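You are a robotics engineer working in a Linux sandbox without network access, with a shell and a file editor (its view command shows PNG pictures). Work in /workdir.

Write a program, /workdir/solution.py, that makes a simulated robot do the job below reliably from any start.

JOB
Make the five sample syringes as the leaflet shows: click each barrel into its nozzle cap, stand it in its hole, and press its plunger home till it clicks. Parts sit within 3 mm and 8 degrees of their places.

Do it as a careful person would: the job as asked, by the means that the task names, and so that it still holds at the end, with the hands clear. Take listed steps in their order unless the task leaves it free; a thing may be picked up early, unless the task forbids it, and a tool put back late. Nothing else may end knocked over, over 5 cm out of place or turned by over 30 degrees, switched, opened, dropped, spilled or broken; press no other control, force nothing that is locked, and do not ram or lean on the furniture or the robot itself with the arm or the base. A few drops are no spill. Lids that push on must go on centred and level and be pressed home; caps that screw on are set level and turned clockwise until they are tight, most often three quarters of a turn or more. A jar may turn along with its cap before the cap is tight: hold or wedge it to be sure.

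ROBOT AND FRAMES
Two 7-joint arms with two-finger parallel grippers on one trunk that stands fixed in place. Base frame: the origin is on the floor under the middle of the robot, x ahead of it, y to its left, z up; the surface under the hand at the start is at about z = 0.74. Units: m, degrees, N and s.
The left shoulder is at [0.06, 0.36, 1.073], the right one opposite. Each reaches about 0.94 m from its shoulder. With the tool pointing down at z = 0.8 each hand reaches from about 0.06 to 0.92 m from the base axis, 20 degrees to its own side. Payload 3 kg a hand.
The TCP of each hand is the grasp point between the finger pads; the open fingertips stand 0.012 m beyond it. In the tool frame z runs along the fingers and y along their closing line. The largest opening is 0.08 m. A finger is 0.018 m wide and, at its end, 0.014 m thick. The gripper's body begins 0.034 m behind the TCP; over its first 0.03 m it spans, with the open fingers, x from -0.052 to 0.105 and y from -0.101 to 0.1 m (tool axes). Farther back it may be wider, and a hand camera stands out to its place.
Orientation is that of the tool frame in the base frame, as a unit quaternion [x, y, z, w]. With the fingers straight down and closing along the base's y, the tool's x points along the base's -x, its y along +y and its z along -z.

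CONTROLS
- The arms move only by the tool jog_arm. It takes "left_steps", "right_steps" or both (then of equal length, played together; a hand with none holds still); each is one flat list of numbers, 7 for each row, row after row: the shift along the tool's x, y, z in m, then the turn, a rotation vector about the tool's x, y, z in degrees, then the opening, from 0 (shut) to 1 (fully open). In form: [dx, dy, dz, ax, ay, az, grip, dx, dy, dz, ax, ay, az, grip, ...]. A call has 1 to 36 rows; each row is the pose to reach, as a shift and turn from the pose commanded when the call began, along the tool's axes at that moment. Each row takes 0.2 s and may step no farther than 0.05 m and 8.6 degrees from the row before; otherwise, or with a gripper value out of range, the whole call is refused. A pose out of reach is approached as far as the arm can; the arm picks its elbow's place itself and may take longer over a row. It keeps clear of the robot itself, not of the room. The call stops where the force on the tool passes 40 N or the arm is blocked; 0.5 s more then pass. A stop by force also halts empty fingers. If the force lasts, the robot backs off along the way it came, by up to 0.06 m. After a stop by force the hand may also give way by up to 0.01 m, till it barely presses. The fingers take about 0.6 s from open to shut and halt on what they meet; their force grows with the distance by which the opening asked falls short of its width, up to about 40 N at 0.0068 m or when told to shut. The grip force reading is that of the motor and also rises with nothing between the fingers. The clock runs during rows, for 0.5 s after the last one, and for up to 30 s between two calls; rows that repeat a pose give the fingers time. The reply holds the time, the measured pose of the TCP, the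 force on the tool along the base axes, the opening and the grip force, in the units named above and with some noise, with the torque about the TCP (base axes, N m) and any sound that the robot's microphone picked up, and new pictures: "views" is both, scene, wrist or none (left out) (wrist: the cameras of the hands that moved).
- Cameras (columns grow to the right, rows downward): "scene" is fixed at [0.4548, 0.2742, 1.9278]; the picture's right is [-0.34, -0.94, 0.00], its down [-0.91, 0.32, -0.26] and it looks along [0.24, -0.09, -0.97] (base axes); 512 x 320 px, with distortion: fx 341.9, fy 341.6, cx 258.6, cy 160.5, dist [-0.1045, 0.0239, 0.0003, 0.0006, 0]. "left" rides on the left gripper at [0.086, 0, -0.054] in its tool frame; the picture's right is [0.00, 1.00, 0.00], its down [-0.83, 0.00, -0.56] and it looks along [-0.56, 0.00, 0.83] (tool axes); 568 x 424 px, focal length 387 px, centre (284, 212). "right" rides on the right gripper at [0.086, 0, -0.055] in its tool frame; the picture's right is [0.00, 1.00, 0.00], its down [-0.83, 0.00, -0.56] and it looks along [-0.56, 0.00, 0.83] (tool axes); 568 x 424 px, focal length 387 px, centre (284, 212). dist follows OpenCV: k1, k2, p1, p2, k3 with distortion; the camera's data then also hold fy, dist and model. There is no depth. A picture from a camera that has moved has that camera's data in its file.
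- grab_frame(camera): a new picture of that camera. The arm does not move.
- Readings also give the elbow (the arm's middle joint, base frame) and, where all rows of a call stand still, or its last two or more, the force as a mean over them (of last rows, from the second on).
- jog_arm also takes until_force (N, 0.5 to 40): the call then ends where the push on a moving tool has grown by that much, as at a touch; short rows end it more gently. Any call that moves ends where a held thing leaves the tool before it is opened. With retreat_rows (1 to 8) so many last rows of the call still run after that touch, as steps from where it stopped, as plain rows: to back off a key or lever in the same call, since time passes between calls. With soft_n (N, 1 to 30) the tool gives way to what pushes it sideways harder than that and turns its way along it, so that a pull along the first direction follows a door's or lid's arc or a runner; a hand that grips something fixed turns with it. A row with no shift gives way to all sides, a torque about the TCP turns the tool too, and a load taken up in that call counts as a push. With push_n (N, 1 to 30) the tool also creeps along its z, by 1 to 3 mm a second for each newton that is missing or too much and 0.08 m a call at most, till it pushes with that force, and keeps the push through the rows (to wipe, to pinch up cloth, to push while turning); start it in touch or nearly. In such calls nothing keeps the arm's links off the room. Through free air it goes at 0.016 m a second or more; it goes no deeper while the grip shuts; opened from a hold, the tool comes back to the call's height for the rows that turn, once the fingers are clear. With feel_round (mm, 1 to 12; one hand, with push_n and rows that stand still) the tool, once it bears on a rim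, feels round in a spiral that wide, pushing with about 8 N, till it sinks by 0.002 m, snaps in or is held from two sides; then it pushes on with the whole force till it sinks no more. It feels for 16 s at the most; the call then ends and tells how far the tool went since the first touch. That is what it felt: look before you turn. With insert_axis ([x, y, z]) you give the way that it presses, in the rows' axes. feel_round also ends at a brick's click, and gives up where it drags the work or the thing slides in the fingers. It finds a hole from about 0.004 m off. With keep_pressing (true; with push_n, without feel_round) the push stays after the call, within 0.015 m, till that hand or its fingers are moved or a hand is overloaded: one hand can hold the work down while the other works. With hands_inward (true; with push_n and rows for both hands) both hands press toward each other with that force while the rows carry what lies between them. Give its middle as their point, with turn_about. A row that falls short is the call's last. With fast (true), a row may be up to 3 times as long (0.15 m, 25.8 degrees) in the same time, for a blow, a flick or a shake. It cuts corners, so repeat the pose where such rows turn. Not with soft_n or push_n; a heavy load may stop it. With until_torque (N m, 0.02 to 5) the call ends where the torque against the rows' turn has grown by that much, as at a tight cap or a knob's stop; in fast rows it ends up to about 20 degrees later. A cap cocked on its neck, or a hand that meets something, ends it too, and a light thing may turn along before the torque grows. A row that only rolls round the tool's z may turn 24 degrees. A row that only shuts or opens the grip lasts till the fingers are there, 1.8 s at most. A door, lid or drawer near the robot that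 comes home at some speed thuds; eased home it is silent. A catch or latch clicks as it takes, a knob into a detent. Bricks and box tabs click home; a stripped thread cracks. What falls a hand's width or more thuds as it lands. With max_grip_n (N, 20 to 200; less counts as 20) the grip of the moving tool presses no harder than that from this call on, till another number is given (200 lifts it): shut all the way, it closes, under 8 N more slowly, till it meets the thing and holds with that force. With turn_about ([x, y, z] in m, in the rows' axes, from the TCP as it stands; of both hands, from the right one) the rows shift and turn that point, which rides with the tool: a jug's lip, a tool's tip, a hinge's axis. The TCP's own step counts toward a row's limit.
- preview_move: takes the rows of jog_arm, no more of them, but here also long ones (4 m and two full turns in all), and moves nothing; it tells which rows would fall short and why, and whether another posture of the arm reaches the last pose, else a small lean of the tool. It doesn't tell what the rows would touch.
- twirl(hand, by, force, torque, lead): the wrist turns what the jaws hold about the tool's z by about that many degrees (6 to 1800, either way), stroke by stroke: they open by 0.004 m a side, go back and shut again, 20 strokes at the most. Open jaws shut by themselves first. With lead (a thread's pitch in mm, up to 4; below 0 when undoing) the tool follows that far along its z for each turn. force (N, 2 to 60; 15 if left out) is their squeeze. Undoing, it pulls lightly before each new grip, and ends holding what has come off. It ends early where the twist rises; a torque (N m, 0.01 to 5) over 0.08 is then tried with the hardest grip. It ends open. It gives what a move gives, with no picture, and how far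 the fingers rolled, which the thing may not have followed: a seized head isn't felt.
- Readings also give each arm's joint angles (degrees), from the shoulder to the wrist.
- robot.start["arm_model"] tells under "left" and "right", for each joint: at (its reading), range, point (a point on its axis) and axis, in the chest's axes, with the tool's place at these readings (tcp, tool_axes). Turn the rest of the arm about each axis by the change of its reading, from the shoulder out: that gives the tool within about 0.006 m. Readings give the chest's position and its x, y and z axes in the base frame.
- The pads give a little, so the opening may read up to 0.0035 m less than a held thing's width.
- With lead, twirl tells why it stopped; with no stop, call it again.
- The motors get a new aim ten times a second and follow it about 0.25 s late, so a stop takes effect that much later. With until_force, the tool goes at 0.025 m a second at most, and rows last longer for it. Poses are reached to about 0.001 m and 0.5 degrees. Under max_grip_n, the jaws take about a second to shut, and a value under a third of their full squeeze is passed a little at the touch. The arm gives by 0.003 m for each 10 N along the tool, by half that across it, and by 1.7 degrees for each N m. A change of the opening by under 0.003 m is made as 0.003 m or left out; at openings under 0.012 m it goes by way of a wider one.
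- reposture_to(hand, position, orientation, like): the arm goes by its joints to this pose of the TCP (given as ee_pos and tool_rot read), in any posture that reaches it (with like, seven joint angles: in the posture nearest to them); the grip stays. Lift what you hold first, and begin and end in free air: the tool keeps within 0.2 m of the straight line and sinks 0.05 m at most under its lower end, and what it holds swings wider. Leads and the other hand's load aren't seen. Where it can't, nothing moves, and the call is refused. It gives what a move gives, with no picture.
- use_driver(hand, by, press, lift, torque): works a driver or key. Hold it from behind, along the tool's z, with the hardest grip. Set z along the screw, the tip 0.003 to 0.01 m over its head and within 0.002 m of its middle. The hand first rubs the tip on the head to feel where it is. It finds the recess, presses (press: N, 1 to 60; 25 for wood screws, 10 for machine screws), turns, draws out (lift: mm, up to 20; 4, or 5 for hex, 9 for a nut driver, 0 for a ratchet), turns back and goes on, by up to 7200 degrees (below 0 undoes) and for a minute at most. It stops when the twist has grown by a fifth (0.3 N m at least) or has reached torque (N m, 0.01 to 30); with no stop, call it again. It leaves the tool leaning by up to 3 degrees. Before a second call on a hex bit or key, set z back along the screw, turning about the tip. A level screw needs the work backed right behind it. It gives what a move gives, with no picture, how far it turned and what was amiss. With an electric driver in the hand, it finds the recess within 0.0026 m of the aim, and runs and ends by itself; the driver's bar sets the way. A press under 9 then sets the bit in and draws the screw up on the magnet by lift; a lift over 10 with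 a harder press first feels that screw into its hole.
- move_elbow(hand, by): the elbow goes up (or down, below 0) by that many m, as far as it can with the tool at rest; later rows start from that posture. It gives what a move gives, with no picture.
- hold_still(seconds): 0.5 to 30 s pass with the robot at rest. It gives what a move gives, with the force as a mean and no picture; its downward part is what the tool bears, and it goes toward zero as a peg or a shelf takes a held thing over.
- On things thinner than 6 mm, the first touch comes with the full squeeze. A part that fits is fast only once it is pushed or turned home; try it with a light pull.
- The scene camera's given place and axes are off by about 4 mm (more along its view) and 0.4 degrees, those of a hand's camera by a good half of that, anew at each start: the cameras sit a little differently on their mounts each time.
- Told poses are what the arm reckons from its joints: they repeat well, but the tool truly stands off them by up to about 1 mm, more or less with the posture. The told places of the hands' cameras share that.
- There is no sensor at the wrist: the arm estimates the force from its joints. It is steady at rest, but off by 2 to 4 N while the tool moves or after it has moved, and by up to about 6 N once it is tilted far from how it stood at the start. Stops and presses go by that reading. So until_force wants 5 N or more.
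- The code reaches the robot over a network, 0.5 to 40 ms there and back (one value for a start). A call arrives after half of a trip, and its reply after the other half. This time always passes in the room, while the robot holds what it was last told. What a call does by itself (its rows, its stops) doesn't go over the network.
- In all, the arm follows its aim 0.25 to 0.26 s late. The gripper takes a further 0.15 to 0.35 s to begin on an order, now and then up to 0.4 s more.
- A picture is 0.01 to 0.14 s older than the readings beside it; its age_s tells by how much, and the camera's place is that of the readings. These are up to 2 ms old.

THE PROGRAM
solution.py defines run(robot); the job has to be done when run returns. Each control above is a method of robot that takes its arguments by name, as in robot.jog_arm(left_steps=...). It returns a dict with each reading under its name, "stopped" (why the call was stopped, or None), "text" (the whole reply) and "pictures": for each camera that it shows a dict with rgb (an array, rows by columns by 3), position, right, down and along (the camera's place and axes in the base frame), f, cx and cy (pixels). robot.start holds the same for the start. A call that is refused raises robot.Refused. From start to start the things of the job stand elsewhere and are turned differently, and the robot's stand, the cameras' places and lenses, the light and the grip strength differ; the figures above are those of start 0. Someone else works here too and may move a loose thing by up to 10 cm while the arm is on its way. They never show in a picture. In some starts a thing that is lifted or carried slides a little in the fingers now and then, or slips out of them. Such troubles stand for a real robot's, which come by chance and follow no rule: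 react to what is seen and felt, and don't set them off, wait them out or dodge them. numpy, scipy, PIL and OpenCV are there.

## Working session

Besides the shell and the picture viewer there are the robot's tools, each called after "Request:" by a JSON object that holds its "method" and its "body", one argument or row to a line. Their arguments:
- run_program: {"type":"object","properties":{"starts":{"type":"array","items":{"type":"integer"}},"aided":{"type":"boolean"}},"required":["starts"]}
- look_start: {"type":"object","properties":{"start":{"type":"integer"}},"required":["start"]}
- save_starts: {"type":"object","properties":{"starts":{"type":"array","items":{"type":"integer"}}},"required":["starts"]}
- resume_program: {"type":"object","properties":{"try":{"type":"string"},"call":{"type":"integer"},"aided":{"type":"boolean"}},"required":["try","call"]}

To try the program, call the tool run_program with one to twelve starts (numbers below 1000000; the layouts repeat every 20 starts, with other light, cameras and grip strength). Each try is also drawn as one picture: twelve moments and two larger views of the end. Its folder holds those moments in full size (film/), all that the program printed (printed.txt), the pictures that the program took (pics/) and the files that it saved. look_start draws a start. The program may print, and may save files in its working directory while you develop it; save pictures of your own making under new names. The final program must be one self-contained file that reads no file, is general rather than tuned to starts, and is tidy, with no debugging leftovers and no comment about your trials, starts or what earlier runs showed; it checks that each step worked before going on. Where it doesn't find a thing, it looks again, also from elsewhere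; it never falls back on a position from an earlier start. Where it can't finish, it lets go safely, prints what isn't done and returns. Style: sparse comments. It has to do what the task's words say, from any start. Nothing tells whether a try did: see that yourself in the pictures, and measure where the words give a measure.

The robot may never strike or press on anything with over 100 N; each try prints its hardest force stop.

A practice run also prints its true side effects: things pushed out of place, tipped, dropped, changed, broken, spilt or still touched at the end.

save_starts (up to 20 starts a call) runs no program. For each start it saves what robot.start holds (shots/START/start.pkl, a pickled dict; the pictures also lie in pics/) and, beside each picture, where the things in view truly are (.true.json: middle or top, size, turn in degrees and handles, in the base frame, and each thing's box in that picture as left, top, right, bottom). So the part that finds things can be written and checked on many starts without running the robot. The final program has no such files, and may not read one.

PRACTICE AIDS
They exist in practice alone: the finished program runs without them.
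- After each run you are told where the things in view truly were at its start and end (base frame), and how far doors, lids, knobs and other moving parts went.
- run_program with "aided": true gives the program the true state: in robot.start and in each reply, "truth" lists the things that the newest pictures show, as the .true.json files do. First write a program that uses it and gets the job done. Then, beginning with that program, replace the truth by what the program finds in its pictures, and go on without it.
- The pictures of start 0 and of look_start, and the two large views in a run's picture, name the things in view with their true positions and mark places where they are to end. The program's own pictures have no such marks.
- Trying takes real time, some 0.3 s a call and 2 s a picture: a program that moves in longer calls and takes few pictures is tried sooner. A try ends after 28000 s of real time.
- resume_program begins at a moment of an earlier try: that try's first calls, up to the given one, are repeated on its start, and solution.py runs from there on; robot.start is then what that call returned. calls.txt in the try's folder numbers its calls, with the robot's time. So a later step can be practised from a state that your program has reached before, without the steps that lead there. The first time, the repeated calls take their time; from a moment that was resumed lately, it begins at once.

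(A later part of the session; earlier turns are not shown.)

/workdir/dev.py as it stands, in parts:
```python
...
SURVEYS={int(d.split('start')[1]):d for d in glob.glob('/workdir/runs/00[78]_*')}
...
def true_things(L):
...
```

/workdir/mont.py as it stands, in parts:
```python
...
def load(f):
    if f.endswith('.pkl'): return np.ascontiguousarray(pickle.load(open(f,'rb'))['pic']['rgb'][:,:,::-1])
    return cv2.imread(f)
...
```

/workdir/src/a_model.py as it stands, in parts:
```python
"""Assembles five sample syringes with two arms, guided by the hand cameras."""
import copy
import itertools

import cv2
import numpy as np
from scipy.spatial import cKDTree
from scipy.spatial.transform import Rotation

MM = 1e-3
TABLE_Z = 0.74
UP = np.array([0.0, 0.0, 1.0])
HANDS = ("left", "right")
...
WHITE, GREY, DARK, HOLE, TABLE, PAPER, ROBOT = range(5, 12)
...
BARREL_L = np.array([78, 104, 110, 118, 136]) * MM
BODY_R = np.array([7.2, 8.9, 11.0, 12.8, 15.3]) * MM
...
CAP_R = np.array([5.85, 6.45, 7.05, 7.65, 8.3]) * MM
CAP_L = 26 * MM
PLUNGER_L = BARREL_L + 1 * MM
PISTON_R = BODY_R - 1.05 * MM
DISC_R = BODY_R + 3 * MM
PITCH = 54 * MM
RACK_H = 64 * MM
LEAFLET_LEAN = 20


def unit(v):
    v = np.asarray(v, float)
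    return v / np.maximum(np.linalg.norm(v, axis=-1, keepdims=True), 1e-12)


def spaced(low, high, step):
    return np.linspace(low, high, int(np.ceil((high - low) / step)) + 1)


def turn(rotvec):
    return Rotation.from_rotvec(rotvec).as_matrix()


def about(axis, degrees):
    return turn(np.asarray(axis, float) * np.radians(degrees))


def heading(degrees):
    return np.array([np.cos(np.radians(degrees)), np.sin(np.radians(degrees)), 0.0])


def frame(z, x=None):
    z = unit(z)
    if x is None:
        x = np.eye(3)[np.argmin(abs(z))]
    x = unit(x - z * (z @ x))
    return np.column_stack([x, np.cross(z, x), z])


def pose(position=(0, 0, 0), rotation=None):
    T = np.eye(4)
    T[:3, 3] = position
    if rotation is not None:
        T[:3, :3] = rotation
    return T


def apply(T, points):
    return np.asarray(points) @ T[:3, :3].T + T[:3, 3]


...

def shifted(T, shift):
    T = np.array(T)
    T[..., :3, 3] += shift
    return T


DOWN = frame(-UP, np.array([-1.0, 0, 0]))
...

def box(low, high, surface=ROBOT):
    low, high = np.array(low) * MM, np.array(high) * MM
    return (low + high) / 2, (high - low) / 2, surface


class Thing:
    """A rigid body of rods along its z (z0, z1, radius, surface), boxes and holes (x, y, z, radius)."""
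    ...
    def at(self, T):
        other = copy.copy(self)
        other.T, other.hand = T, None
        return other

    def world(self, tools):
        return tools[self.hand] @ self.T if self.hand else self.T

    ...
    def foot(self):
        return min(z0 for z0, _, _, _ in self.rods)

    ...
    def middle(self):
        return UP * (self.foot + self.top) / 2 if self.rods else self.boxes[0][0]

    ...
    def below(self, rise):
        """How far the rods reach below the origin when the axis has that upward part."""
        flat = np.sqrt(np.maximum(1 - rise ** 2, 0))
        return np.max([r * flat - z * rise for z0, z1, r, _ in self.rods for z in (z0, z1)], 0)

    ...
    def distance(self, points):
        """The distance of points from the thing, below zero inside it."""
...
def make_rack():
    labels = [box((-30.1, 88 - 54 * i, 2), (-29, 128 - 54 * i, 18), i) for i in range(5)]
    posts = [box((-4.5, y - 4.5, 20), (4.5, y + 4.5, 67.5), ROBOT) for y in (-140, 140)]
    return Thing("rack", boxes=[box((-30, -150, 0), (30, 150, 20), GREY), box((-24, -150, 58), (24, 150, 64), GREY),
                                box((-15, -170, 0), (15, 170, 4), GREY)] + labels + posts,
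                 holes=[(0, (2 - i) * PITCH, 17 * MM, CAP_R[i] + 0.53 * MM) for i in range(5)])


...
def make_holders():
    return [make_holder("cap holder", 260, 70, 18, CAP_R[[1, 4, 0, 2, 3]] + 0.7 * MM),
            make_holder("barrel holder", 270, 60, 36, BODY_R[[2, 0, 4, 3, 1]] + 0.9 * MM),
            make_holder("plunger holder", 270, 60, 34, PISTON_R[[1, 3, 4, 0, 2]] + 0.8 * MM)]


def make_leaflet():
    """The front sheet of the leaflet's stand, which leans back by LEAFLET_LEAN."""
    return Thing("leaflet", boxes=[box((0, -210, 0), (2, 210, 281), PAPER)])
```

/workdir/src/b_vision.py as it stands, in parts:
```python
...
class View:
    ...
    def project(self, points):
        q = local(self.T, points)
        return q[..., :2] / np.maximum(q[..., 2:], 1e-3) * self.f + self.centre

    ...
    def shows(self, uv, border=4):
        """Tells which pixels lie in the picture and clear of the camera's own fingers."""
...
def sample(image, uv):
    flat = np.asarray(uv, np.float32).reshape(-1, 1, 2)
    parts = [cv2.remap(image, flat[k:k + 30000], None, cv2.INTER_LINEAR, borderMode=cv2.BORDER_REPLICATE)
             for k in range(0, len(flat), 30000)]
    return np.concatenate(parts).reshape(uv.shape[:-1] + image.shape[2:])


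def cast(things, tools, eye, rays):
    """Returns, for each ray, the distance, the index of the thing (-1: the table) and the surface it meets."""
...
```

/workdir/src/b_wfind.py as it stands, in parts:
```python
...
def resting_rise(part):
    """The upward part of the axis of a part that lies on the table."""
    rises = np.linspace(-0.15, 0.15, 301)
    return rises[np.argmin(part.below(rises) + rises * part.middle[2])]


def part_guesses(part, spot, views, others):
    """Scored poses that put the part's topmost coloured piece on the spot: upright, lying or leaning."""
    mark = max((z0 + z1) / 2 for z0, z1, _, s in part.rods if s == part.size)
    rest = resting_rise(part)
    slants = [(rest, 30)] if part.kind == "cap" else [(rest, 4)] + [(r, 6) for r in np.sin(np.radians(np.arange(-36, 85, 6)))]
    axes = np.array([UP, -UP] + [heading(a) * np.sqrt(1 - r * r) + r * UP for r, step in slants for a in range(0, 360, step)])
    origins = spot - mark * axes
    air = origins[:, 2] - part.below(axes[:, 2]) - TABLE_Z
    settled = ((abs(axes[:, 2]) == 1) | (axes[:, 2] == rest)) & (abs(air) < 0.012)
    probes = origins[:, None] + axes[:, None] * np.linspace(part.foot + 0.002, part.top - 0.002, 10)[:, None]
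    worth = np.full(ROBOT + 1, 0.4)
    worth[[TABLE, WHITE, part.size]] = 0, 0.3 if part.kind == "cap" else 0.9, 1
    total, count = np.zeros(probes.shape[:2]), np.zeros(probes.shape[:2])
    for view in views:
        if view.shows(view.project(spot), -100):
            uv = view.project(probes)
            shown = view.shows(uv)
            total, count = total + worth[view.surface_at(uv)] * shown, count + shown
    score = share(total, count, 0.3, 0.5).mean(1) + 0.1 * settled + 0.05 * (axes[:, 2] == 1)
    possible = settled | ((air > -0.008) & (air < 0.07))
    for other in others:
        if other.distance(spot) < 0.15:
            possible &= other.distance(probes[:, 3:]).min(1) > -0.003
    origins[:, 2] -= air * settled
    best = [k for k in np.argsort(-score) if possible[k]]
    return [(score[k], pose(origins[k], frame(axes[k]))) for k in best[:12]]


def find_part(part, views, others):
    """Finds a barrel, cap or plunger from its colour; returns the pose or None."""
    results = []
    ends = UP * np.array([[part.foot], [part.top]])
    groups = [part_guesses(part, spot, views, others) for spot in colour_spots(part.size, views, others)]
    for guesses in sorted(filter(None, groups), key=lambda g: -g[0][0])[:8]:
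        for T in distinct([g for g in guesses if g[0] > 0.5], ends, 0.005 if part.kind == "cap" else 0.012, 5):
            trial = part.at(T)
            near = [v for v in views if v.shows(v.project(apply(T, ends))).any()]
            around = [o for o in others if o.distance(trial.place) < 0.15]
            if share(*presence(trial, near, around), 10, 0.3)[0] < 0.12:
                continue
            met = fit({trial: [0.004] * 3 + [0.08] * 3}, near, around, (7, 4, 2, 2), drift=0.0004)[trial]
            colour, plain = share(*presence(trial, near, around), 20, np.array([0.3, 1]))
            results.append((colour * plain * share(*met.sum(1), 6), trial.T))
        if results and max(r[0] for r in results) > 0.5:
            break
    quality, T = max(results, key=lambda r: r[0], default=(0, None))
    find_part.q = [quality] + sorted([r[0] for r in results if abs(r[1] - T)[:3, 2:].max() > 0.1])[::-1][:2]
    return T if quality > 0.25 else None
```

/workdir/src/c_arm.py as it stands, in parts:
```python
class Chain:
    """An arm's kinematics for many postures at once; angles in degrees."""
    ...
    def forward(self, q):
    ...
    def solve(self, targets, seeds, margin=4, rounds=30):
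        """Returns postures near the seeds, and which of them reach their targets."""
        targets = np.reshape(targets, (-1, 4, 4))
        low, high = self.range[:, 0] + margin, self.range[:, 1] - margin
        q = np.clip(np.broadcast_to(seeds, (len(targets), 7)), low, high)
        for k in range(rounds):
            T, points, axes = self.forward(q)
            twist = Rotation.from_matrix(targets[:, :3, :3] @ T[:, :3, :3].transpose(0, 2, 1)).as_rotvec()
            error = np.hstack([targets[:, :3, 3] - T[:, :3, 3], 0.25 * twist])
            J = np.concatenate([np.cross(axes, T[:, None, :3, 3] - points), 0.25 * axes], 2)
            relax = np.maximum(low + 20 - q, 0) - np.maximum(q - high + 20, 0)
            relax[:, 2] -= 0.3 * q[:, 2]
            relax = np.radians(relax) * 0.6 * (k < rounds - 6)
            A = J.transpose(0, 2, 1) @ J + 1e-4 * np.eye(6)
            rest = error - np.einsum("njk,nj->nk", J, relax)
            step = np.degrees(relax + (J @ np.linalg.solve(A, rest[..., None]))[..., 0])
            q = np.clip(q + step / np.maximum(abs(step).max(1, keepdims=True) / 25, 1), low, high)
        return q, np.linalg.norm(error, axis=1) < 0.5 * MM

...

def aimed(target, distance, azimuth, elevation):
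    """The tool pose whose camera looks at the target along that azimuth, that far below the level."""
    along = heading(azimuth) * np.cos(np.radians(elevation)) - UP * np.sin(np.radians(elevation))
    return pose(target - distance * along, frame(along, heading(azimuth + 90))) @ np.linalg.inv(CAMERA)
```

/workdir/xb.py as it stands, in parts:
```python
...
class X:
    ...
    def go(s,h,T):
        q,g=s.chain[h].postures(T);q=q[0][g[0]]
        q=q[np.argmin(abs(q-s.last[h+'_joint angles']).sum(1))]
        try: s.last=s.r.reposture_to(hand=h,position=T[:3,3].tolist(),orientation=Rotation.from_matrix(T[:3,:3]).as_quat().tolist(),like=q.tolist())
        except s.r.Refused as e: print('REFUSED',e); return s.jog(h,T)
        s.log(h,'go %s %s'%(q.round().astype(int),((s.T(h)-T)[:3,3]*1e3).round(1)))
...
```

View /workdir/view/m.png

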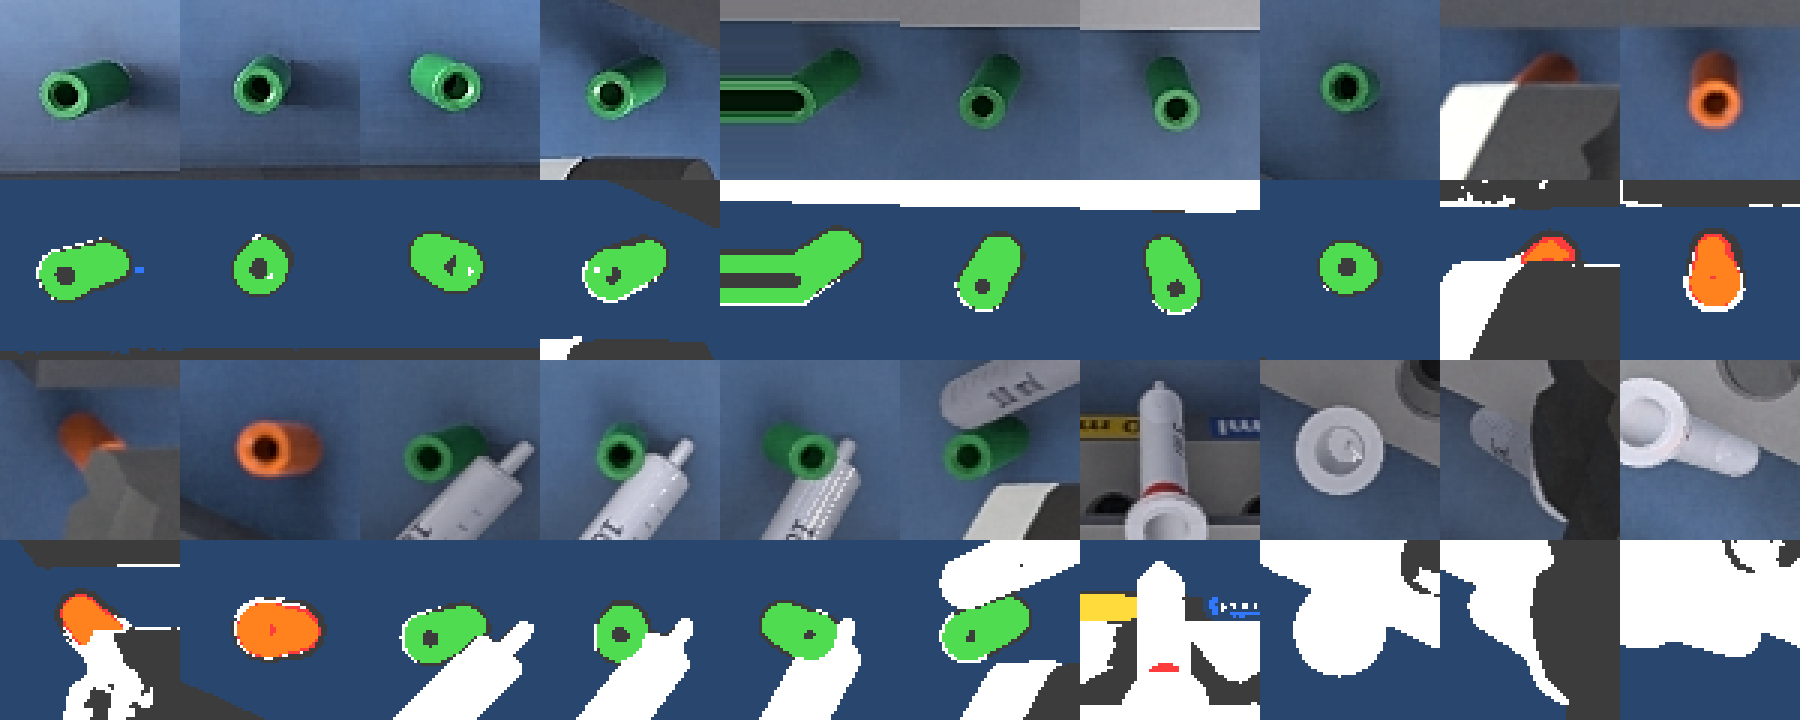

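```bash
cd /workdir; python - <<'E'
s=open('src/b_wfind.py').read()
s=s.replace("+ 0.05 * (axes[:, 2] == 1)","+ 0.3 * settled * (axes[:, 2] == 1)")
s=s.replace('''    return T if quality > 0.25 else None
''','''    if quality < 0.25:
        return None
    found = part.at(T)
    if part.kind == "cap" and bore_votes(found, views, others) < 0:
        found.T = T @ END_FOR_END
    return settle(found)


def bore_votes(cap, views, others):
    """Above zero if the views show the dark bore at the cap's top, below zero if at its foot."""
    votes = 0.0
    for view, (z, sign) in itertools.product(views, ((cap.top, 1), (cap.foot, -1))):
        points = apply(cap.T, [UP * z] + [UP * z + 0.82 * CAP_R[cap.size] * heading(a) for a in range(0, 360, 45)])
        facing, uv = sign * unit(view.eye - points[0]) @ cap.T[:3, 2], view.project(points)
        if facing > 0.45 and view.shows(uv).all() and unhidden(points, view.eye, others, view.tools).all():
            value = sample(view.rgb, uv).max(-1)
            votes += sign * facing * np.clip(4 * (0.7 - value[0] / np.median(value[1:])), -1, 1)
    return votes


def unhidden(points, eye, things, tools):
    return cast(things, tools, eye, unit(points - eye))[0] > np.linalg.norm(points - eye, axis=1) - 3 * MM


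def settle(part):
    """The part's pose, set exactly onto the table if it stands or lies there."""
    axis, rest = part.T[:3, 2], resting_rise(part)
    if axis[2] > 0.985 and abs(part.T[2, 3] - TABLE_Z) < 2.5 * MM and part.kind != "barrel":
        return pose([*part.place[:2], TABLE_Z])
    flat = lying(part, part.place, np.degrees(np.arctan2(axis[1], axis[0])))
    if abs(axis[2] - rest) * part.top < 2.5 * MM and abs(part.at(flat).place[2] - part.place[2]) < 1.5 * MM:
        return flat
    return part.T


def lying(part, spot, azimuth):
    rise = resting_rise(part)
    axis = heading(azimuth) * np.sqrt(1 - rise ** 2) + rise * UP
    return pose([*(spot[:2] - axis[:2] * part.middle[2]), TABLE_Z + part.below(rise)], frame(axis))
''')
open('src/b_wfind.py','w').write(s)
s=open('src/a_model.py').read()
s=s.replace('\n\n\ndef box(low','\nEND_FOR_END = pose(UP * (CAP_L + 1.2 * MM), about([1, 0, 0], 180))\n\n\ndef box(low')
s=s.replace('''def shifted(T, shift):''','''def apply_all(poses, points):
    return points @ poses[:, :3, :3].transpose(0, 2, 1) + poses[:, None, :3, 3]


def swing(a, b):
    """The smallest turn that takes the direction a to b."""
    normal = np.cross(a, b)
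    return turn(unit(normal) * np.arctan2(np.linalg.norm(normal), a @ b))


def shifted(T, shift):''')
s=s.replace("RACK_H = 64 * MM\n","RACK_H = 64 * MM\nCAPPED = 14 * MM  # the nozzle's tip over the foot of its clicked cap\nSEATED = 18 * MM  # the same tip over the foot of the rack\nPRESSED = 15 * MM  # the foot of the clicked plunger over that tip\nTABLE_SPAN = np.array([[-0.22, -0.65], [0.3, 0.65]])  # the bench around the rack, which is bolted to it\n")
s=s.replace("import copy\n","import copy\nimport functools\n").replace("from scipy.spatial import cKDTree\n","from scipy.sparse.csgraph import dijkstra\n")
s+='''

def make_hand(width):
    half = width / 2 / MM
    boxes = [box((-22, -102, -62), (22, 102, -34)), box((-32, -104, -128), (32, 105, -62)),
             box((-75, -75, -150), (0, 0, -108)), box((-52, -17, -77), (-20, 17, -42)),
             box((78, -14, -80), (114, 14, -44)), box((20, -8, -98), (90, 8, -62))]
    for side, (x, y0, y1, z0, z1) in itertools.product((1, -1), ((9, 0, 14.5, 0, 12), (9, 0, 20, -13, 0), (11, 7, 26, -34, -13))):
        low, high = sorted([side * (half + y0), side * (half + y1)])
        boxes.append(box((-x, low, z0), (x, high, z1)))
    return Thing("hand", rods=[(-0.29, -0.128, 0.047, ROBOT)], boxes=boxes)


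@functools.lru_cache(None)
def hand_skin(millimetres, coarse=1):
    hand = make_hand(millimetres * MM)
    pieces = ((Thing("wrist", rods=hand.rods), 14), (Thing("palm", boxes=hand.boxes[:6]), 9), (Thing("fingers", boxes=hand.boxes[6:]), 4.5))
    points = np.vstack([piece.skin(coarse * step * MM) for piece, step in pieces])
    return points[hand.at(np.eye(4)).distance(points) > -0.5 * MM]
'''
open('src/a_model.py','w').write(s)
s=open('src/c_arm.py').read()
s=s.replace('''

def aimed(''','''
    def strain(self, q):
        """A cost for postures near a joint's end, near full stretch or with the elbow swung aside."""
        room = np.minimum(q - self.range[:, 0], self.range[:, 1] - q)
        room[:, 3] = np.minimum(room[:, 3], (q[:, 3] - 25) / 2)
        return 3 * np.exp(-room / 7).sum(1) + abs(q[:, 2]) / 100

    def balls(self, q):
        """Centres and radii of balls around the arm (the first ARM_BALLS) and the hand."""
        T, points, axes = self.forward(q)
        elbow, wrist, across = points[:, 3], points[:, 4], axes[:, 5]
        back = axes[:, 4] * np.sign(((elbow - wrist) * axes[:, 4]).sum(1, keepdims=True))
        arm = [elbow, wrist + 0.3 * back, wrist + 0.2 * back]
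        arm += [wrist + a * back + side * b * across for a, b in ((0.1, 0.05), (0, 0.06)) for side in (1, -1)]
        hand = np.array([[0, 0, 0], [0, .06, -.07], [0, -.06, -.07], [.09, 0, -.06], [0, 0, -.15], [0, 0, -.25]])
        return (np.concatenate([np.stack(arm, 1), apply_all(T, hand)], 1),
                np.array([.1, .07, .08, .06, .06, .065, .065, .06, .06, .06, .035, .075, .06]))


def aimed(''')
s=s.replace("        q = np.clip(np.broadcast_to","        low[3] = 28 + margin\n        q = np.clip(np.broadcast_to")
s+='''

MARGINS = np.array([1, 2, 4, 8, 16, 28]) * MM
MARGIN_COST = np.array([np.inf, 5, 2.2, 0.8, 0.3, 0.1, 0])
ARM_BALLS = 7
SPHERE = unit([d for d in itertools.product((-1, 0, 1), repeat=3) if any(d)])


class Relief:
    """Height maps of things and of the space beside the table, grown by each of MARGINS, in 1 mm cells."""
    corner, shape = np.array([0.44, -1.0]), np.array([700, 2000])

    def __init__(self, things, sides):
        heights = np.zeros(self.shape, np.float32)
        for thing in things:
            if thing.kind == "plunger" and thing.T[2, 3] < TABLE_Z + 2 * MM:
                thing = thing.at(thing.T)
                thing.rods = [(0, thing.top + 2 * MM, DISC_R[thing.size] + 3 * MM, WHITE)]
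            cells = self.cells(apply(thing.T, thing.skin(0.008 if thing.rods else 1)))
            window = tuple(slice(max(a - 3, 0), min(b + 4, n)) for a, b, n in zip(cells.min(0), cells.max(0), self.shape))
            flat = np.moveaxis(np.mgrid[window], 0, -1).reshape(-1, 2) * MM + self.corner
            eye = thing.place + 100 * UP
            rays = unit(np.column_stack([flat, np.full(len(flat), TABLE_Z)]) - eye)
            depth, owner, _ = cast([thing], None, eye, rays)
            heights[window] = np.maximum(heights[window], ((eye[2] + depth * rays[:, 2]) * (owner == 0)).reshape(heights[window].shape))
        y = self.corner[1] + MM * np.arange(self.shape[1])
        heights[:, (y < sides[0]) | (y > sides[1])] = 9
        self.maps = []
        for margin, more in zip(MARGINS, np.rint(np.diff(MARGINS, prepend=0) / MM).astype(int)):
            for radius in [more] if more < 4 else [4] * (more // 4):
                disc = np.hypot(*np.mgrid[-radius:radius + 1, -radius:radius + 1]) < radius + 0.3
                heights = cv2.dilate(heights, disc.astype(np.uint8))
            self.maps.append(np.maximum(heights + np.float32(margin), np.float32(TABLE_Z + 1 * MM)).ravel())

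    def cells(self, points):
        return np.clip(np.rint((points[..., :2] - self.corner) / MM).astype(int), 0, self.shape - 1)

    def rises(self, points):
        """How far each set of points has to rise to keep each margin."""
        index = self.cells(points) @ [self.shape[1], 1]
        return np.stack([(heights[index] - points[..., 2]).max(-1) for heights in self.maps], -1)

    def clears_arm(self, centres, radii):
        points = centres[:, :ARM_BALLS, None] + radii[:ARM_BALLS, None, None] * SPHERE
        return self.rises(points.reshape(len(centres), -1, 3))[:, 3] <= 0
'''
open('src/c_arm.py','w').write(s)
E
cat > src/d_plan.py <<'E'


MOVE_COST = 3.0
BLOCKED_COST = 7.0


class Grip:
    """A way to hold a part: its pose in the tool frame and the width between the pads."""

    def __init__(self, T, width, cost=0.0):
        self.T, self.width, self.cost = T, width, cost
        self.pinch = width < 6 * MM


class Stance:
    """A tool pose with a grip, reached straight down from `hover`, where the arm's joints read `joints`."""

    def __init__(self, hand, grip, T, opening, lift, cost, blocked):
        self.hand, self.grip, self.T, self.opening, self.cost, self.blocked = hand, grip, T, opening, cost, blocked
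        self.hover, self.joints = shifted(T, lift * UP), None


def cost_of(*stances):
    return sum(s.cost if s else np.inf for s in stances)


def cross_grip(part, angle, station=None, depth=None, cost=0.0):
    """Holds the part across its axis, whose foot end points `angle` from the fingers toward the camera.

    The axis passes `depth` beyond the TCP at `station`; by default as deep and as near the top as the table
    under a lying part and its flange or disc allow.
    """
    sine, cosine = np.sin(np.radians(angle)), np.cos(np.radians(angle))
    if depth is None:
        rise = resting_rise(part)
        height = part.below(rise) + rise * (part.top - 0.022 if station is None else station)
        slant = np.radians(abs(angle)) + np.arcsin(rise)
        depth = max(3.5 * MM, 12 * MM - (height - 2 * MM - 9 * MM * abs(np.cos(slant))) / np.sin(slant))
    if station is None and part.kind == "cap":
        station = (12 * MM - depth) * cosine + 9 * MM * abs(sine) + 3 * MM
    elif station is None:
        station = part.top - 5 * MM - (depth + 7 * MM) * cosine - 9 * MM * abs(sine)
    down = np.array([sine, 0, cosine])
    radius = {"barrel": BODY_R, "cap": CAP_R, "plunger": 0.9 * PISTON_R}[part.kind][part.size]
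    return Grip(pose(depth * UP + station * down, frame(-down)), 2 * radius, cost)


def working_grips(part):
    """The grips from which a barrel or plunger can be fitted."""
    if part.kind == "plunger" and part.T[2, 2] > 0.9:
        return [cross_grip(part, a, depth=3.5 * MM, cost=c) for a, c in ((0, .2), (20, 0), (35, 0), (50, .3), (65, .9), (-25, .9))]
    return [cross_grip(part, a, cost=c) for a, c in ((37, .2), (45, 0), (55, .2), (65, .7), (77, 1.5))]


def carrying_grips(part):
    """The grips for moving a part on the table."""
    ends = [np.array([0, side, 0.0]) for side in (1, -1)]
    if part.kind == "cap":
        grips = [cross_grip(part, a, s, d, c + abs(a) / 150) for a in (0, 25, -25, 45, -45)
                 for s, d, c in ((0.019, 0.005, 0), (0.022, 0.008, 0.7))] if part.T[2, 2] > 0.9 else []
        slanted = [cross_grip(part, a, cost=1) for a in (45, 55, 65, -55)]
        grips += slanted + [Grip(g.T @ END_FOR_END, g.width, 2) for g in slanted]
        grips += [cross_grip(part, a, CAP_L / 2, cost=0.3) for a in (90, -90)]
        return grips + [Grip(pose(8 * MM * UP - end * part.middle[2], frame(end)), CAP_L, 0.5) for end in ends]
    grips = working_grips(part)
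    if part.kind == "plunger" and part.T[2, 2] > 0.9:
        return grips
    grips += [cross_grip(part, a, s * part.top, cost=abs(s - 0.55) + abs(abs(a) - 90) / 150)
              for a in (90, -90, 120, 60) for s in (0.33, 0.55, 0.75)]
    if part.kind == "barrel":
        grips += [Grip(pose((12.4 * MM + BODY_R[part.size]) * UP - end * (part.top - 1.4 * MM), frame(end)), 3.2 * MM, 1.3) for end in ends]
    return grips


class Planner:
    """Chooses grips and poses among the things of the scene."""

    def __init__(self, scene, chains):
        self.scene, self.chains = scene, chains
        self.failures = []

    def postures(self, hand, poses, relief, near=None):
        """The best posture for each pose, and its cost (infinite where there is none)."""
        chain = self.chains[hand]
        joints, costs = np.zeros((len(poses), 7)), np.full(len(poses), np.inf)
        within = np.flatnonzero(np.linalg.norm(poses[:, :3, 3] - 0.207 * poses[:, :3, 2] - chain.points[0], axis=1) < 0.81)
        if len(within):
            q, good = chain.postures(poses[within])
            flat = q.reshape(-1, 7)
            cost = chain.strain(flat) + (0 if near is None else np.linalg.norm(flat - near, axis=1) / 200)
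            cost = np.where(good.ravel() & relief.clears_arm(*chain.balls(flat)), cost, np.inf).reshape(-1, 3)
            joints[within], costs[within] = q[np.arange(len(q)), cost.argmin(1)], cost.min(1)
        return joints, costs

    def rolls(self, hand, part, place, grip, slack, lenient):
        """The stances that hold the part at a place and keep the hand clear of things, rolled about its axis."""
        axis = place[:3, 2]
        steep = abs(axis[2]) > 0.5
        opening = 2 * max(r for _, _, r, _ in part.rods) + 7 * MM if steep else grip.width + (10 if grip.pinch else 7) * MM
        held = pose(grip.T[:3, 3], frame(grip.T[:3, 2], np.array([1e-3, 0, 1])))
        poses = np.array([pose(place[:3, 3], frame(axis, np.array([1e-3, 0, -1])) @ about(UP, a)) for a in range(0, 360, 15)])
        poses = poses @ np.linalg.inv(held)
        outward = unit(place[:2, 3] - self.chains[hand].points[0, :2])
        poses = poses[(abs(poses[:, 2, 1]) < 0.27) & (poses[:, 2, 2] < -0.15) & (poses[:, :2, 2] @ outward > -0.6)]
        if not len(poses):
            return []
        relief = self.scene.relief(part)
        points = apply_all(poses, hand_skin(round(opening / MM)))
        rises = relief.rises(points)
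        lifts = np.maximum(rises[:, -1], max(relief.rises(apply(place, part.skin(0.01)))[-1], 0.04)) + 2 * MM
        blocked = (rises[:, 0] > slack) & lenient
        if blocked.any():
            rises[blocked] = self.scene.relief(*self.scene.loose, part).rises(points[blocked])
        early = np.clip(rises[:, 3], 0, slack)
        costs = (MARGIN_COST[(rises <= early[:, None]).sum(1)] + BLOCKED_COST * blocked + 2 * abs(poses[:, 2, 1])
                 + 0.3 * (1 + poses[:, 2, 2]) + 20 * early)
        return [Stance(hand, grip, shifted(T, e * UP), opening, lift - e, cost, b)
                for T, e, lift, cost, b in zip(poses, early, lifts, costs, blocked) if cost < np.inf]

    def best(self, hand, groups, relief):
        """The cheapest reachable stance of each group, or None."""
        chain, stances = self.chains[hand], [s for group in groups for s in group]
        if stances:
            low, costs = self.postures(hand, np.array([s.T for s in stances]), relief)
            high, keep = low.copy(), np.flatnonzero(costs < np.inf)
            if len(keep):
                high[keep], good = chain.solve([stances[k].hover for k in keep], low[keep], rounds=14)
                change = abs(high[keep] - low[keep]).max(1)
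                costs[keep] = np.where(good & (change < 50), np.maximum(costs[keep], chain.strain(high[keep])) + change / 80, np.inf)
            for stance, joints, cost in zip(stances, high, costs):
                stance.joints = joints
                stance.cost += cost + 2.5 * sum(alike(stance.T, T) for T in self.failures)
        return [min((s for s in group if s.cost < np.inf), key=cost_of, default=None) for group in groups]

    def stances(self, hand, part, pairs, slack=0.0, lenient=False):
        """The best stance for each (place, grip). It may end `slack` higher; `lenient` admits loose parts in the way."""
        groups = [self.rolls(hand, part, place, grip, slack, lenient) for place, grip in pairs]
        return self.best(hand, groups, self.scene.relief(part))

    def picks(self, part, lenient=True):
        grips = carrying_grips(part)
        found = [s for hand in HANDS for s in self.stances(hand, part, [(part.T, g) for g in grips], lenient=lenient) if s]
        return sorted(found, key=lambda s: s.cost + s.grip.cost)

    def free_places(self, part, upright, hands, shun=()):
        """(pose, cost) for open spots on the table within reach of the hands, away from the points to shun."""
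        low, high = self.scene.rack.T[:2, 3] + TABLE_SPAN
        spots = np.array([[x, y, TABLE_Z + 0.01] for x in spaced(low[0] + 0.03, 0.88, 0.015) for y in spaced(low[1] + 0.06, high[1] - 0.06, 0.015)])
        others = self.scene.others(part)
        room = np.min([o.distance(spots) for o in others], 0)
        reach = np.max([np.linalg.norm(spots[:, :2] - self.chains[h].points[0, :2], axis=1) for h in hands], 0)
        costs = 2 * np.exp(-room / 0.03) + 3 * np.exp((low[0] - spots[:, 0]) / 0.03) + 12 * np.maximum(reach - 0.7, 0)
        costs += sum(4 * np.exp(-(np.linalg.norm(spots[:, :2] - p[:2], axis=1) / 0.2) ** 2) for p in shun)
        costs += 0.7 * np.linalg.norm(spots - self.scene.whereabouts(part), axis=1)
        costs[room < 0.022] = np.inf
        places, skin = [], part.skin(0.008)
        for _ in range(12):
            k = costs.argmin()
            for T in [pose([*spots[k, :2], TABLE_Z])] if upright else [lying(part, spots[k], a) for a in range(0, 360, 30)]:
                points = apply(T, skin)
                if min(o.distance(points).min() for o in others) > 0.008 and points[:, 0].min() > low[0] + 0.015 and costs[k] < np.inf:
                    places.append((T, costs[k]))
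            costs[np.linalg.norm(spots - spots[k], axis=1) < 0.05] = np.inf
        return places

    def relocation(self, part, picks, upright, user=None, later=None, shun=()):
        """The cheapest (cost, pick, place) that moves the part to a free spot; `later` prices the places."""
        best = (np.inf, None, None)
        for hand in HANDS:
            own = [s for s in picks if s.hand == hand and (not upright or s.grip.T[2, 2] < -0.2)][:8]
            places = self.free_places(part, upright, {hand, user or hand}, shun) if own else []
            if later and places:
                places = [(T, cost + more) for (T, cost), more in zip(places, later([T for T, _ in places])) if more < np.inf]
            pairs = list(itertools.product(sorted(places, key=lambda p: p[1])[:5 if upright else 24], own))
            for ((T, cost), pick), put in zip(pairs, self.stances(hand, part, [(T, s.grip) for (T, _), s in pairs])):
                total = MOVE_COST + cost + pick.grip.cost + cost_of(pick, put)
                if total < best[0]:
                    best = (total, pick, T)
        return best

    def click_stances(self, hand, barrel, cap, pairs, lenient=False):
        places = [pose(T[:3, 3] + CAPPED * UP) for T, _ in pairs]
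        others, skin = self.scene.others(barrel, cap), barrel.skin(0.005)
        roomy = [T[2, 2] > 0.99 and min(o.distance(apply(P, skin)).min() for o in others) > 3 * MM for (T, _), P in zip(pairs, places)]
        found = iter(self.stances(hand, barrel, [(P, g) for P, (_, g), ok in zip(places, pairs, roomy) if ok], lenient=lenient))
        return [next(found) if ok else None for ok in roomy]

    def next_move(self, part):
        """The first move toward fitting a part: (cost, thing, pick, place), with no place if it can be fitted now."""
        cap = self.scene.cap_for(part)
        goal, slack = self.scene.goal(part)
        grips, options = working_grips(part), []
        for hand in HANDS:
            ends = self.stances(hand, part, [(goal, g) for g in grips], slack, True)
            usable = [g for g, end in zip(grips, ends) if end]
            picks = self.stances(hand, part, [(part.T, g) for g in usable], lenient=True)
            clicks = self.click_stances(hand, part, cap, [(cap.T, g) for g in usable], True) if cap else picks
            for end, pick, click in zip(filter(None, ends), picks, clicks):
                needs = [(cap, click), (part, pick)] if cap else [(part, pick)]
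                options.append((end.cost + end.grip.cost + sum(min(cost_of(s), MOVE_COST + 1) for _, s in needs), end, needs))
        best, picks = (np.inf, None, None, None), functools.cache(self.picks)
        for bound, end, needs in sorted(options, key=lambda o: o[0]):
            if bound > best[0] - 0.5:
                break
            total, moves, stances = end.cost + end.grip.cost, [], [(part, end)]
            for thing, direct in needs:
                cost, pick, place = cost_of(direct), direct, None
                if cost > MOVE_COST + 1:
                    cost, pick, place = min((cost, pick, place), self.preparation(thing, picks(thing), part, end), key=lambda m: m[0])
                total += cost
                stances.append((part if place is None else thing, pick))
                if place is not None:
                    moves.append((thing, pick, place))
            if total < best[0]:
                blocked = [(t, s) for t, s in stances if s.blocked]
                free = [m for m in moves if not m[1].blocked]
                move = free[0] if free else self.clearing(*blocked[0], [s.T[:3, 3] for _, s in stances]) if blocked else (part, needs[-1][1], None)
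                if move:
                    best = (total, *move)
        return best

    def preparation(self, thing, picks, part, end):
        """A relocation after which the hand and grip of `end` can take the part, or click it into the cap."""
        def later(places):
            pairs = [(T, end.grip) for T in places]
            found = self.stances(end.hand, part, pairs) if thing is part else self.click_stances(end.hand, part, thing, pairs)
            return [cost_of(s) for s in found]

        upright = thing.kind == "cap" or (thing.kind == "plunger" and thing.T[2, 2] > 0.9)
        cost, pick, place = self.relocation(thing, picks, upright, end.hand, later)
        if cost > 3 * MOVE_COST:
            stays_up = thing.kind != "barrel" and thing.T[2, 2] > 0.9
            detour = self.relocation(thing, picks, stays_up, end.hand, shun=[thing.place] * (thing.kind != "cap"))
            if detour[0] + 2 * MOVE_COST < cost:
                return detour[0] + 2 * MOVE_COST, detour[1], detour[2]
        return cost, pick, place

    def clearing(self, held, stance, shun):
        """A move that takes a loose part out of the way of a stance, or None."""
        hand = make_hand(stance.opening).at(stance.T)

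        def gap(thing):
            skin = apply(thing.T, thing.skin(0.005))
            return min(hand.distance(skin - drop * UP).min() for drop in spaced(0, 0.12, 0.01))

        for thing in sorted((t for t in self.scene.loose if t is not held and gap(t) < 6 * MM), key=gap):
            upright = thing.kind != "barrel" and thing.T[2, 2] > 0.9
            _, pick, place = self.relocation(thing, self.picks(thing, False), upright, shun=shun + [self.scene.rack.place])
            if pick:
                return thing, pick, place
        return None

    def press_stance(self, plunger):
        """A stance that sets the shut fingertips on the middle of a plunger's disc when it is home."""
        top = apply(self.scene.goal(plunger)[0], PLUNGER_L[plunger.size] * UP)
        relief, poses = self.scene.relief(plunger), []
        for tilt, azimuth in itertools.product((0, 20, 35, 50, 65, -20, -40), range(0, 360, 15)):
            R = about(UP, azimuth) @ about([0, 1, 0], -tilt) @ DOWN
            poses.append(pose(top - R @ [9 * MM * np.sign(tilt), 0, 12 * MM], R))
        rises = relief.rises(apply_all(np.array(poses), hand_skin(0)))
        costs = MARGIN_COST[(rises <= 0).sum(1)]
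        found = [self.best(hand, [[Stance(hand, None, T, 0, max(r[-1], 0.03) + 4 * MM, cost + 1 + T[2, 2], False)
                                   for T, r, cost in zip(poses, rises, costs) if cost < np.inf]], relief)[0] for hand in HANDS]
        return [s for s in found if s]


def alike(A, B):
    return np.linalg.norm(A[:3, 3] - B[:3, 3]) < 0.015 and abs(A[:3, :3] - B[:3, :3]).max() < 0.12


class Scene:
    """What is known of the things on the table; a thing that has not been found has no pose."""

    def __init__(self, tools):
        self.tools = tools
        self.rack = make_rack()
        self.barrels, self.caps, self.plungers = ([make(i) for i in range(5)] for make in (make_barrel, make_cap, make_plunger))
        self.things = [self.rack, *make_holders(), make_leaflet(), *self.plungers, *self.barrels, *self.caps]
        self.unexplored = [Thing("unexplored", boxes=[box((480, -900, 0), (1100, 900, 170)), box((930, -900, 0), (1100, 900, 270))]).at(pose(TABLE_Z * UP))]
        self.pressed = set()
        self.reliefs = {}

    def others(self, *left_out):
        return [t for t in self.things if t.T is not None and not t.hand and t not in left_out]

    def held(self, hand):
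        return next((t for t in self.things if t.hand == hand), None)

    def whereabouts(self, thing):
        return apply(thing.world(self.tools), thing.middle)

    @property
    def loose(self):
        return [t for t in self.others() if t.rods and not self.fitted(t)]

    def cap_for(self, part):
        return self.caps[part.size] if part.kind == "barrel" and self.caps[part.size] in self.things else None

    def goal(self, part):
        """Where a barrel or plunger belongs, and how far above that it may be let go."""
        seat = apply(self.rack.T, [0, (2 - part.size) * PITCH, SEATED])
        return (pose(seat), 5 * MM) if part.kind == "barrel" else (pose(seat + PRESSED * UP), 40 * MM)

    def fitted(self, part):
        """Tells if a capped barrel stands in its hole, or a plunger in its barrel."""
        if part.kind == "cap" or part.T is None or part.hand or self.cap_for(part):
            return False
        off = part.T[:3, 3] - self.goal(part)[0][:3, 3]
        height = 3 * MM if part.kind == "barrel" else BARREL_L[part.size] - PRESSED - 8 * MM
        return np.hypot(*off[:2]) < 4 * MM and -4 * MM < off[2] < height and part.T[2, 2] > 0.995

    def relief(self, *left_out):
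        things = self.others(*left_out) + self.unexplored
        key = b"".join(t.T.tobytes() for t in things)
        sides = (-0.62, 0.62) if self.rack.T is None else self.rack.T[1, 3] + TABLE_SPAN[:, 1] + [-0.13, 0.2]
        self.reliefs[key] = self.reliefs.pop(key, None) or Relief(things, sides)
        if len(self.reliefs) > 4:
            del self.reliefs[next(iter(self.reliefs))]
        return self.reliefs[key]
E
cat > tplan.py <<'E'
from dev import *
import sys
np.set_printoptions(precision=2)
def scene_of(s):
    sc=Scene({}); F=pickle.load(open(f'view/found{s}.pkl','rb')); TR=true_things([t for n in range(16) for t in pickle.load(open(f'{SURVEYS[s]}/s{n:02d}.pkl','rb'))['truth']])
    for t in sc.things: t.T=F.get(str(t)) if str(t) in F else TR[str(t)].T
    sc.unexplored=[]; return sc
def gname(s): return '%s%s%.0f'%(s.hand[0].upper(),'p' if abs(s.grip.T[1,2])>.5 else '',np.degrees(np.arctan2(-s.grip.T[0,2],-s.grip.T[2,2])))
if __name__=='__main__':
  for s in map(int,sys.argv[1:]):
    st=pickle.load(open(f'shots/{s}/start.pkl','rb')); C={h:Chain(st['arm_model'][h],pose(st['chest position'])) for h in HANDS}
    sc=scene_of(s); P=Planner(sc,C); t0=time.time(); o=[]
    for parts in(sc.barrels,sc.plungers):
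        for n in range(25):
            todo=[p for p in parts if not sc.fitted(p)]
            if not todo: break
            best=(np.inf,)
            for p in todo:
                m=P.next_move(p)
                if m[0]<best[0]: best=m
                if best[0]<9: break
            if best[0]==np.inf: o.append(f'STUCK {[str(p) for p in todo]}'); break
            c,t,pick,place=best
            o.append(f'{t.kind[0]}{t.size}:{gname(pick)}({c:.0f})'+('' if place is None else '>%.2f,%.2f'%tuple(place[:2,3])))
            if place is None:
                if sc.cap_for(t): sc.things.remove(sc.cap_for(t))
                t.T=sc.goal(t)[0]
                if t.kind=='plunger': o[-1]+='P'+','.join('%s%.1f'%(x.hand[0],x.cost) for x in P.press_stance(t))
            else: t.T=place
    print(s,'%.0fs'%(time.time()-t0),*o,flush=True)
E
export OMP_NUM_THREADS=1; (python tfind.py 0 1 2 3 4 6 7 & python tfind.py 11 13 14 15 16 18 19; wait) | grep -v 'barrel e [01]' | cut -c1-90; python tplan.py 0 & python tplan.py 15; wait
```

```text
11 t 13 2 12 [0.75 0.13] [0.93 0.71] [0.95 0.86] [0.89 0.65] [0.61 0.04] 
   30 ml cap e 0.9 a 177 [0.81 0.76 0.21]
0 t 13 2 12 [0.83 0.28] [0.91 0.72] [0.93 0.74] [0.87 0.61] [0.56 0.38] 
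   MISSING 10 ml barrel [0]
13 t 14 2 8 [0.84 0.29] [0.93 0.7 ] [0.95 0.78] [0.89 0.64] [0.65 0.34] 
   60 ml barrel e 2.5 a 0 [0.82 0.39]
1 t 12 2 10 [0.76 0.05] [0.94 0.73] [0.93 0.82] [0.85 0.62] [0.58 0.38] 
   5 ml barrel e 2.4 a 2 [0.69]
14 t 13 2 11 [0.84 0.19] [0.92 0.71] [0.92 0.84] [0.88 0.59] [0.59 0.39] 
   10 ml plunger e 1.6 a 2 [0.38 0.24 0.07]
2 t 14 2 10 [0.8  0.01] [0.87 0.65] [0.95 0.79] [0.87 0.57] [0.62 0.12] 
15 t 12 2 10 [0.87 0.18] [0.84 0.6 ] [0.93 0.79] [0.89 0.63] [0.58 0.39] 
   MISSING 10 ml plunger [0.04 0.04 0.03]
3 t 12 1 8 [0.06 0.02] [0.92 0.71] [0.92 0.86] [0.89 0.65] [0.61 0.41] 
   30 ml barrel e 2.5 a 1 [0.86]
4 t 11 2 10 [0.68 0.09] [0.92 0.73] [0.93 0.9 ] [0.91 0.62] [0.67 0.14] 
16 t 12 2 12 [0.77 0.06] [0.92 0.74] [0.96 0.75] [0.86 0.61] [0.6  0.14] 
6 t 13 2 9 [0.74 0.34] [0.94 0.76] [0.95 0.75] [0.91 0.61] [0.61 0.4 ]
18 t 13 2 13 [0.71 0.14] [0.94 0.73] [0.91 0.89] [0.9  0.62] [0.63 0.44] 
   MISSING 20 ml plunger [0.07 0.03 0.03] 
7 t 12 2 9 [0.74 0.06] [0.93 0.75] [0.96 0.88] [0.91 0.62] [0.59 0.17] 
19 t 13 2 10 [0.8  0.07] [0.91 0.67] [0.93 0.89] [0.9  0.61] [0.63 0.41] 
   MISSING 5 ml barrel [0.04 0.02 0.02]
15 13s b0:L55(3) b1:L45(1) b2:L55(3) b3:L-90(6)>0.71,0.13 b3:L45(2) b4:L45(3) p0:R35(1)Pl0.3,r0.3 p1:R20(1)Pl0.4,r0.3 p2:R20(1)Pl0.5,r0.2 p3:R20(2)Pl0.8,r0.2 p4:R20(1)Pl1.1,r0.2
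0 24s b0:Lp-180(9)>0.67,0.28 b0:L45(2) b1:L37(4) b2:Lp-180(7)>0.72,0.66 b2:L37(1) b3:L90(6)>0.66,0.52 b3:L45(2) b4:L90(6)>0.68,0.59 b4:L37(2) p0:L35(2)Pl0.2,r2.4 p1:R35(2)Pl0.2,r0.7 p2:L20(1)Pl0.2,r0.5 p3:R35(1)Pl0.4,r0.4 p4:R20(1)Pl0.3,r0.3
```

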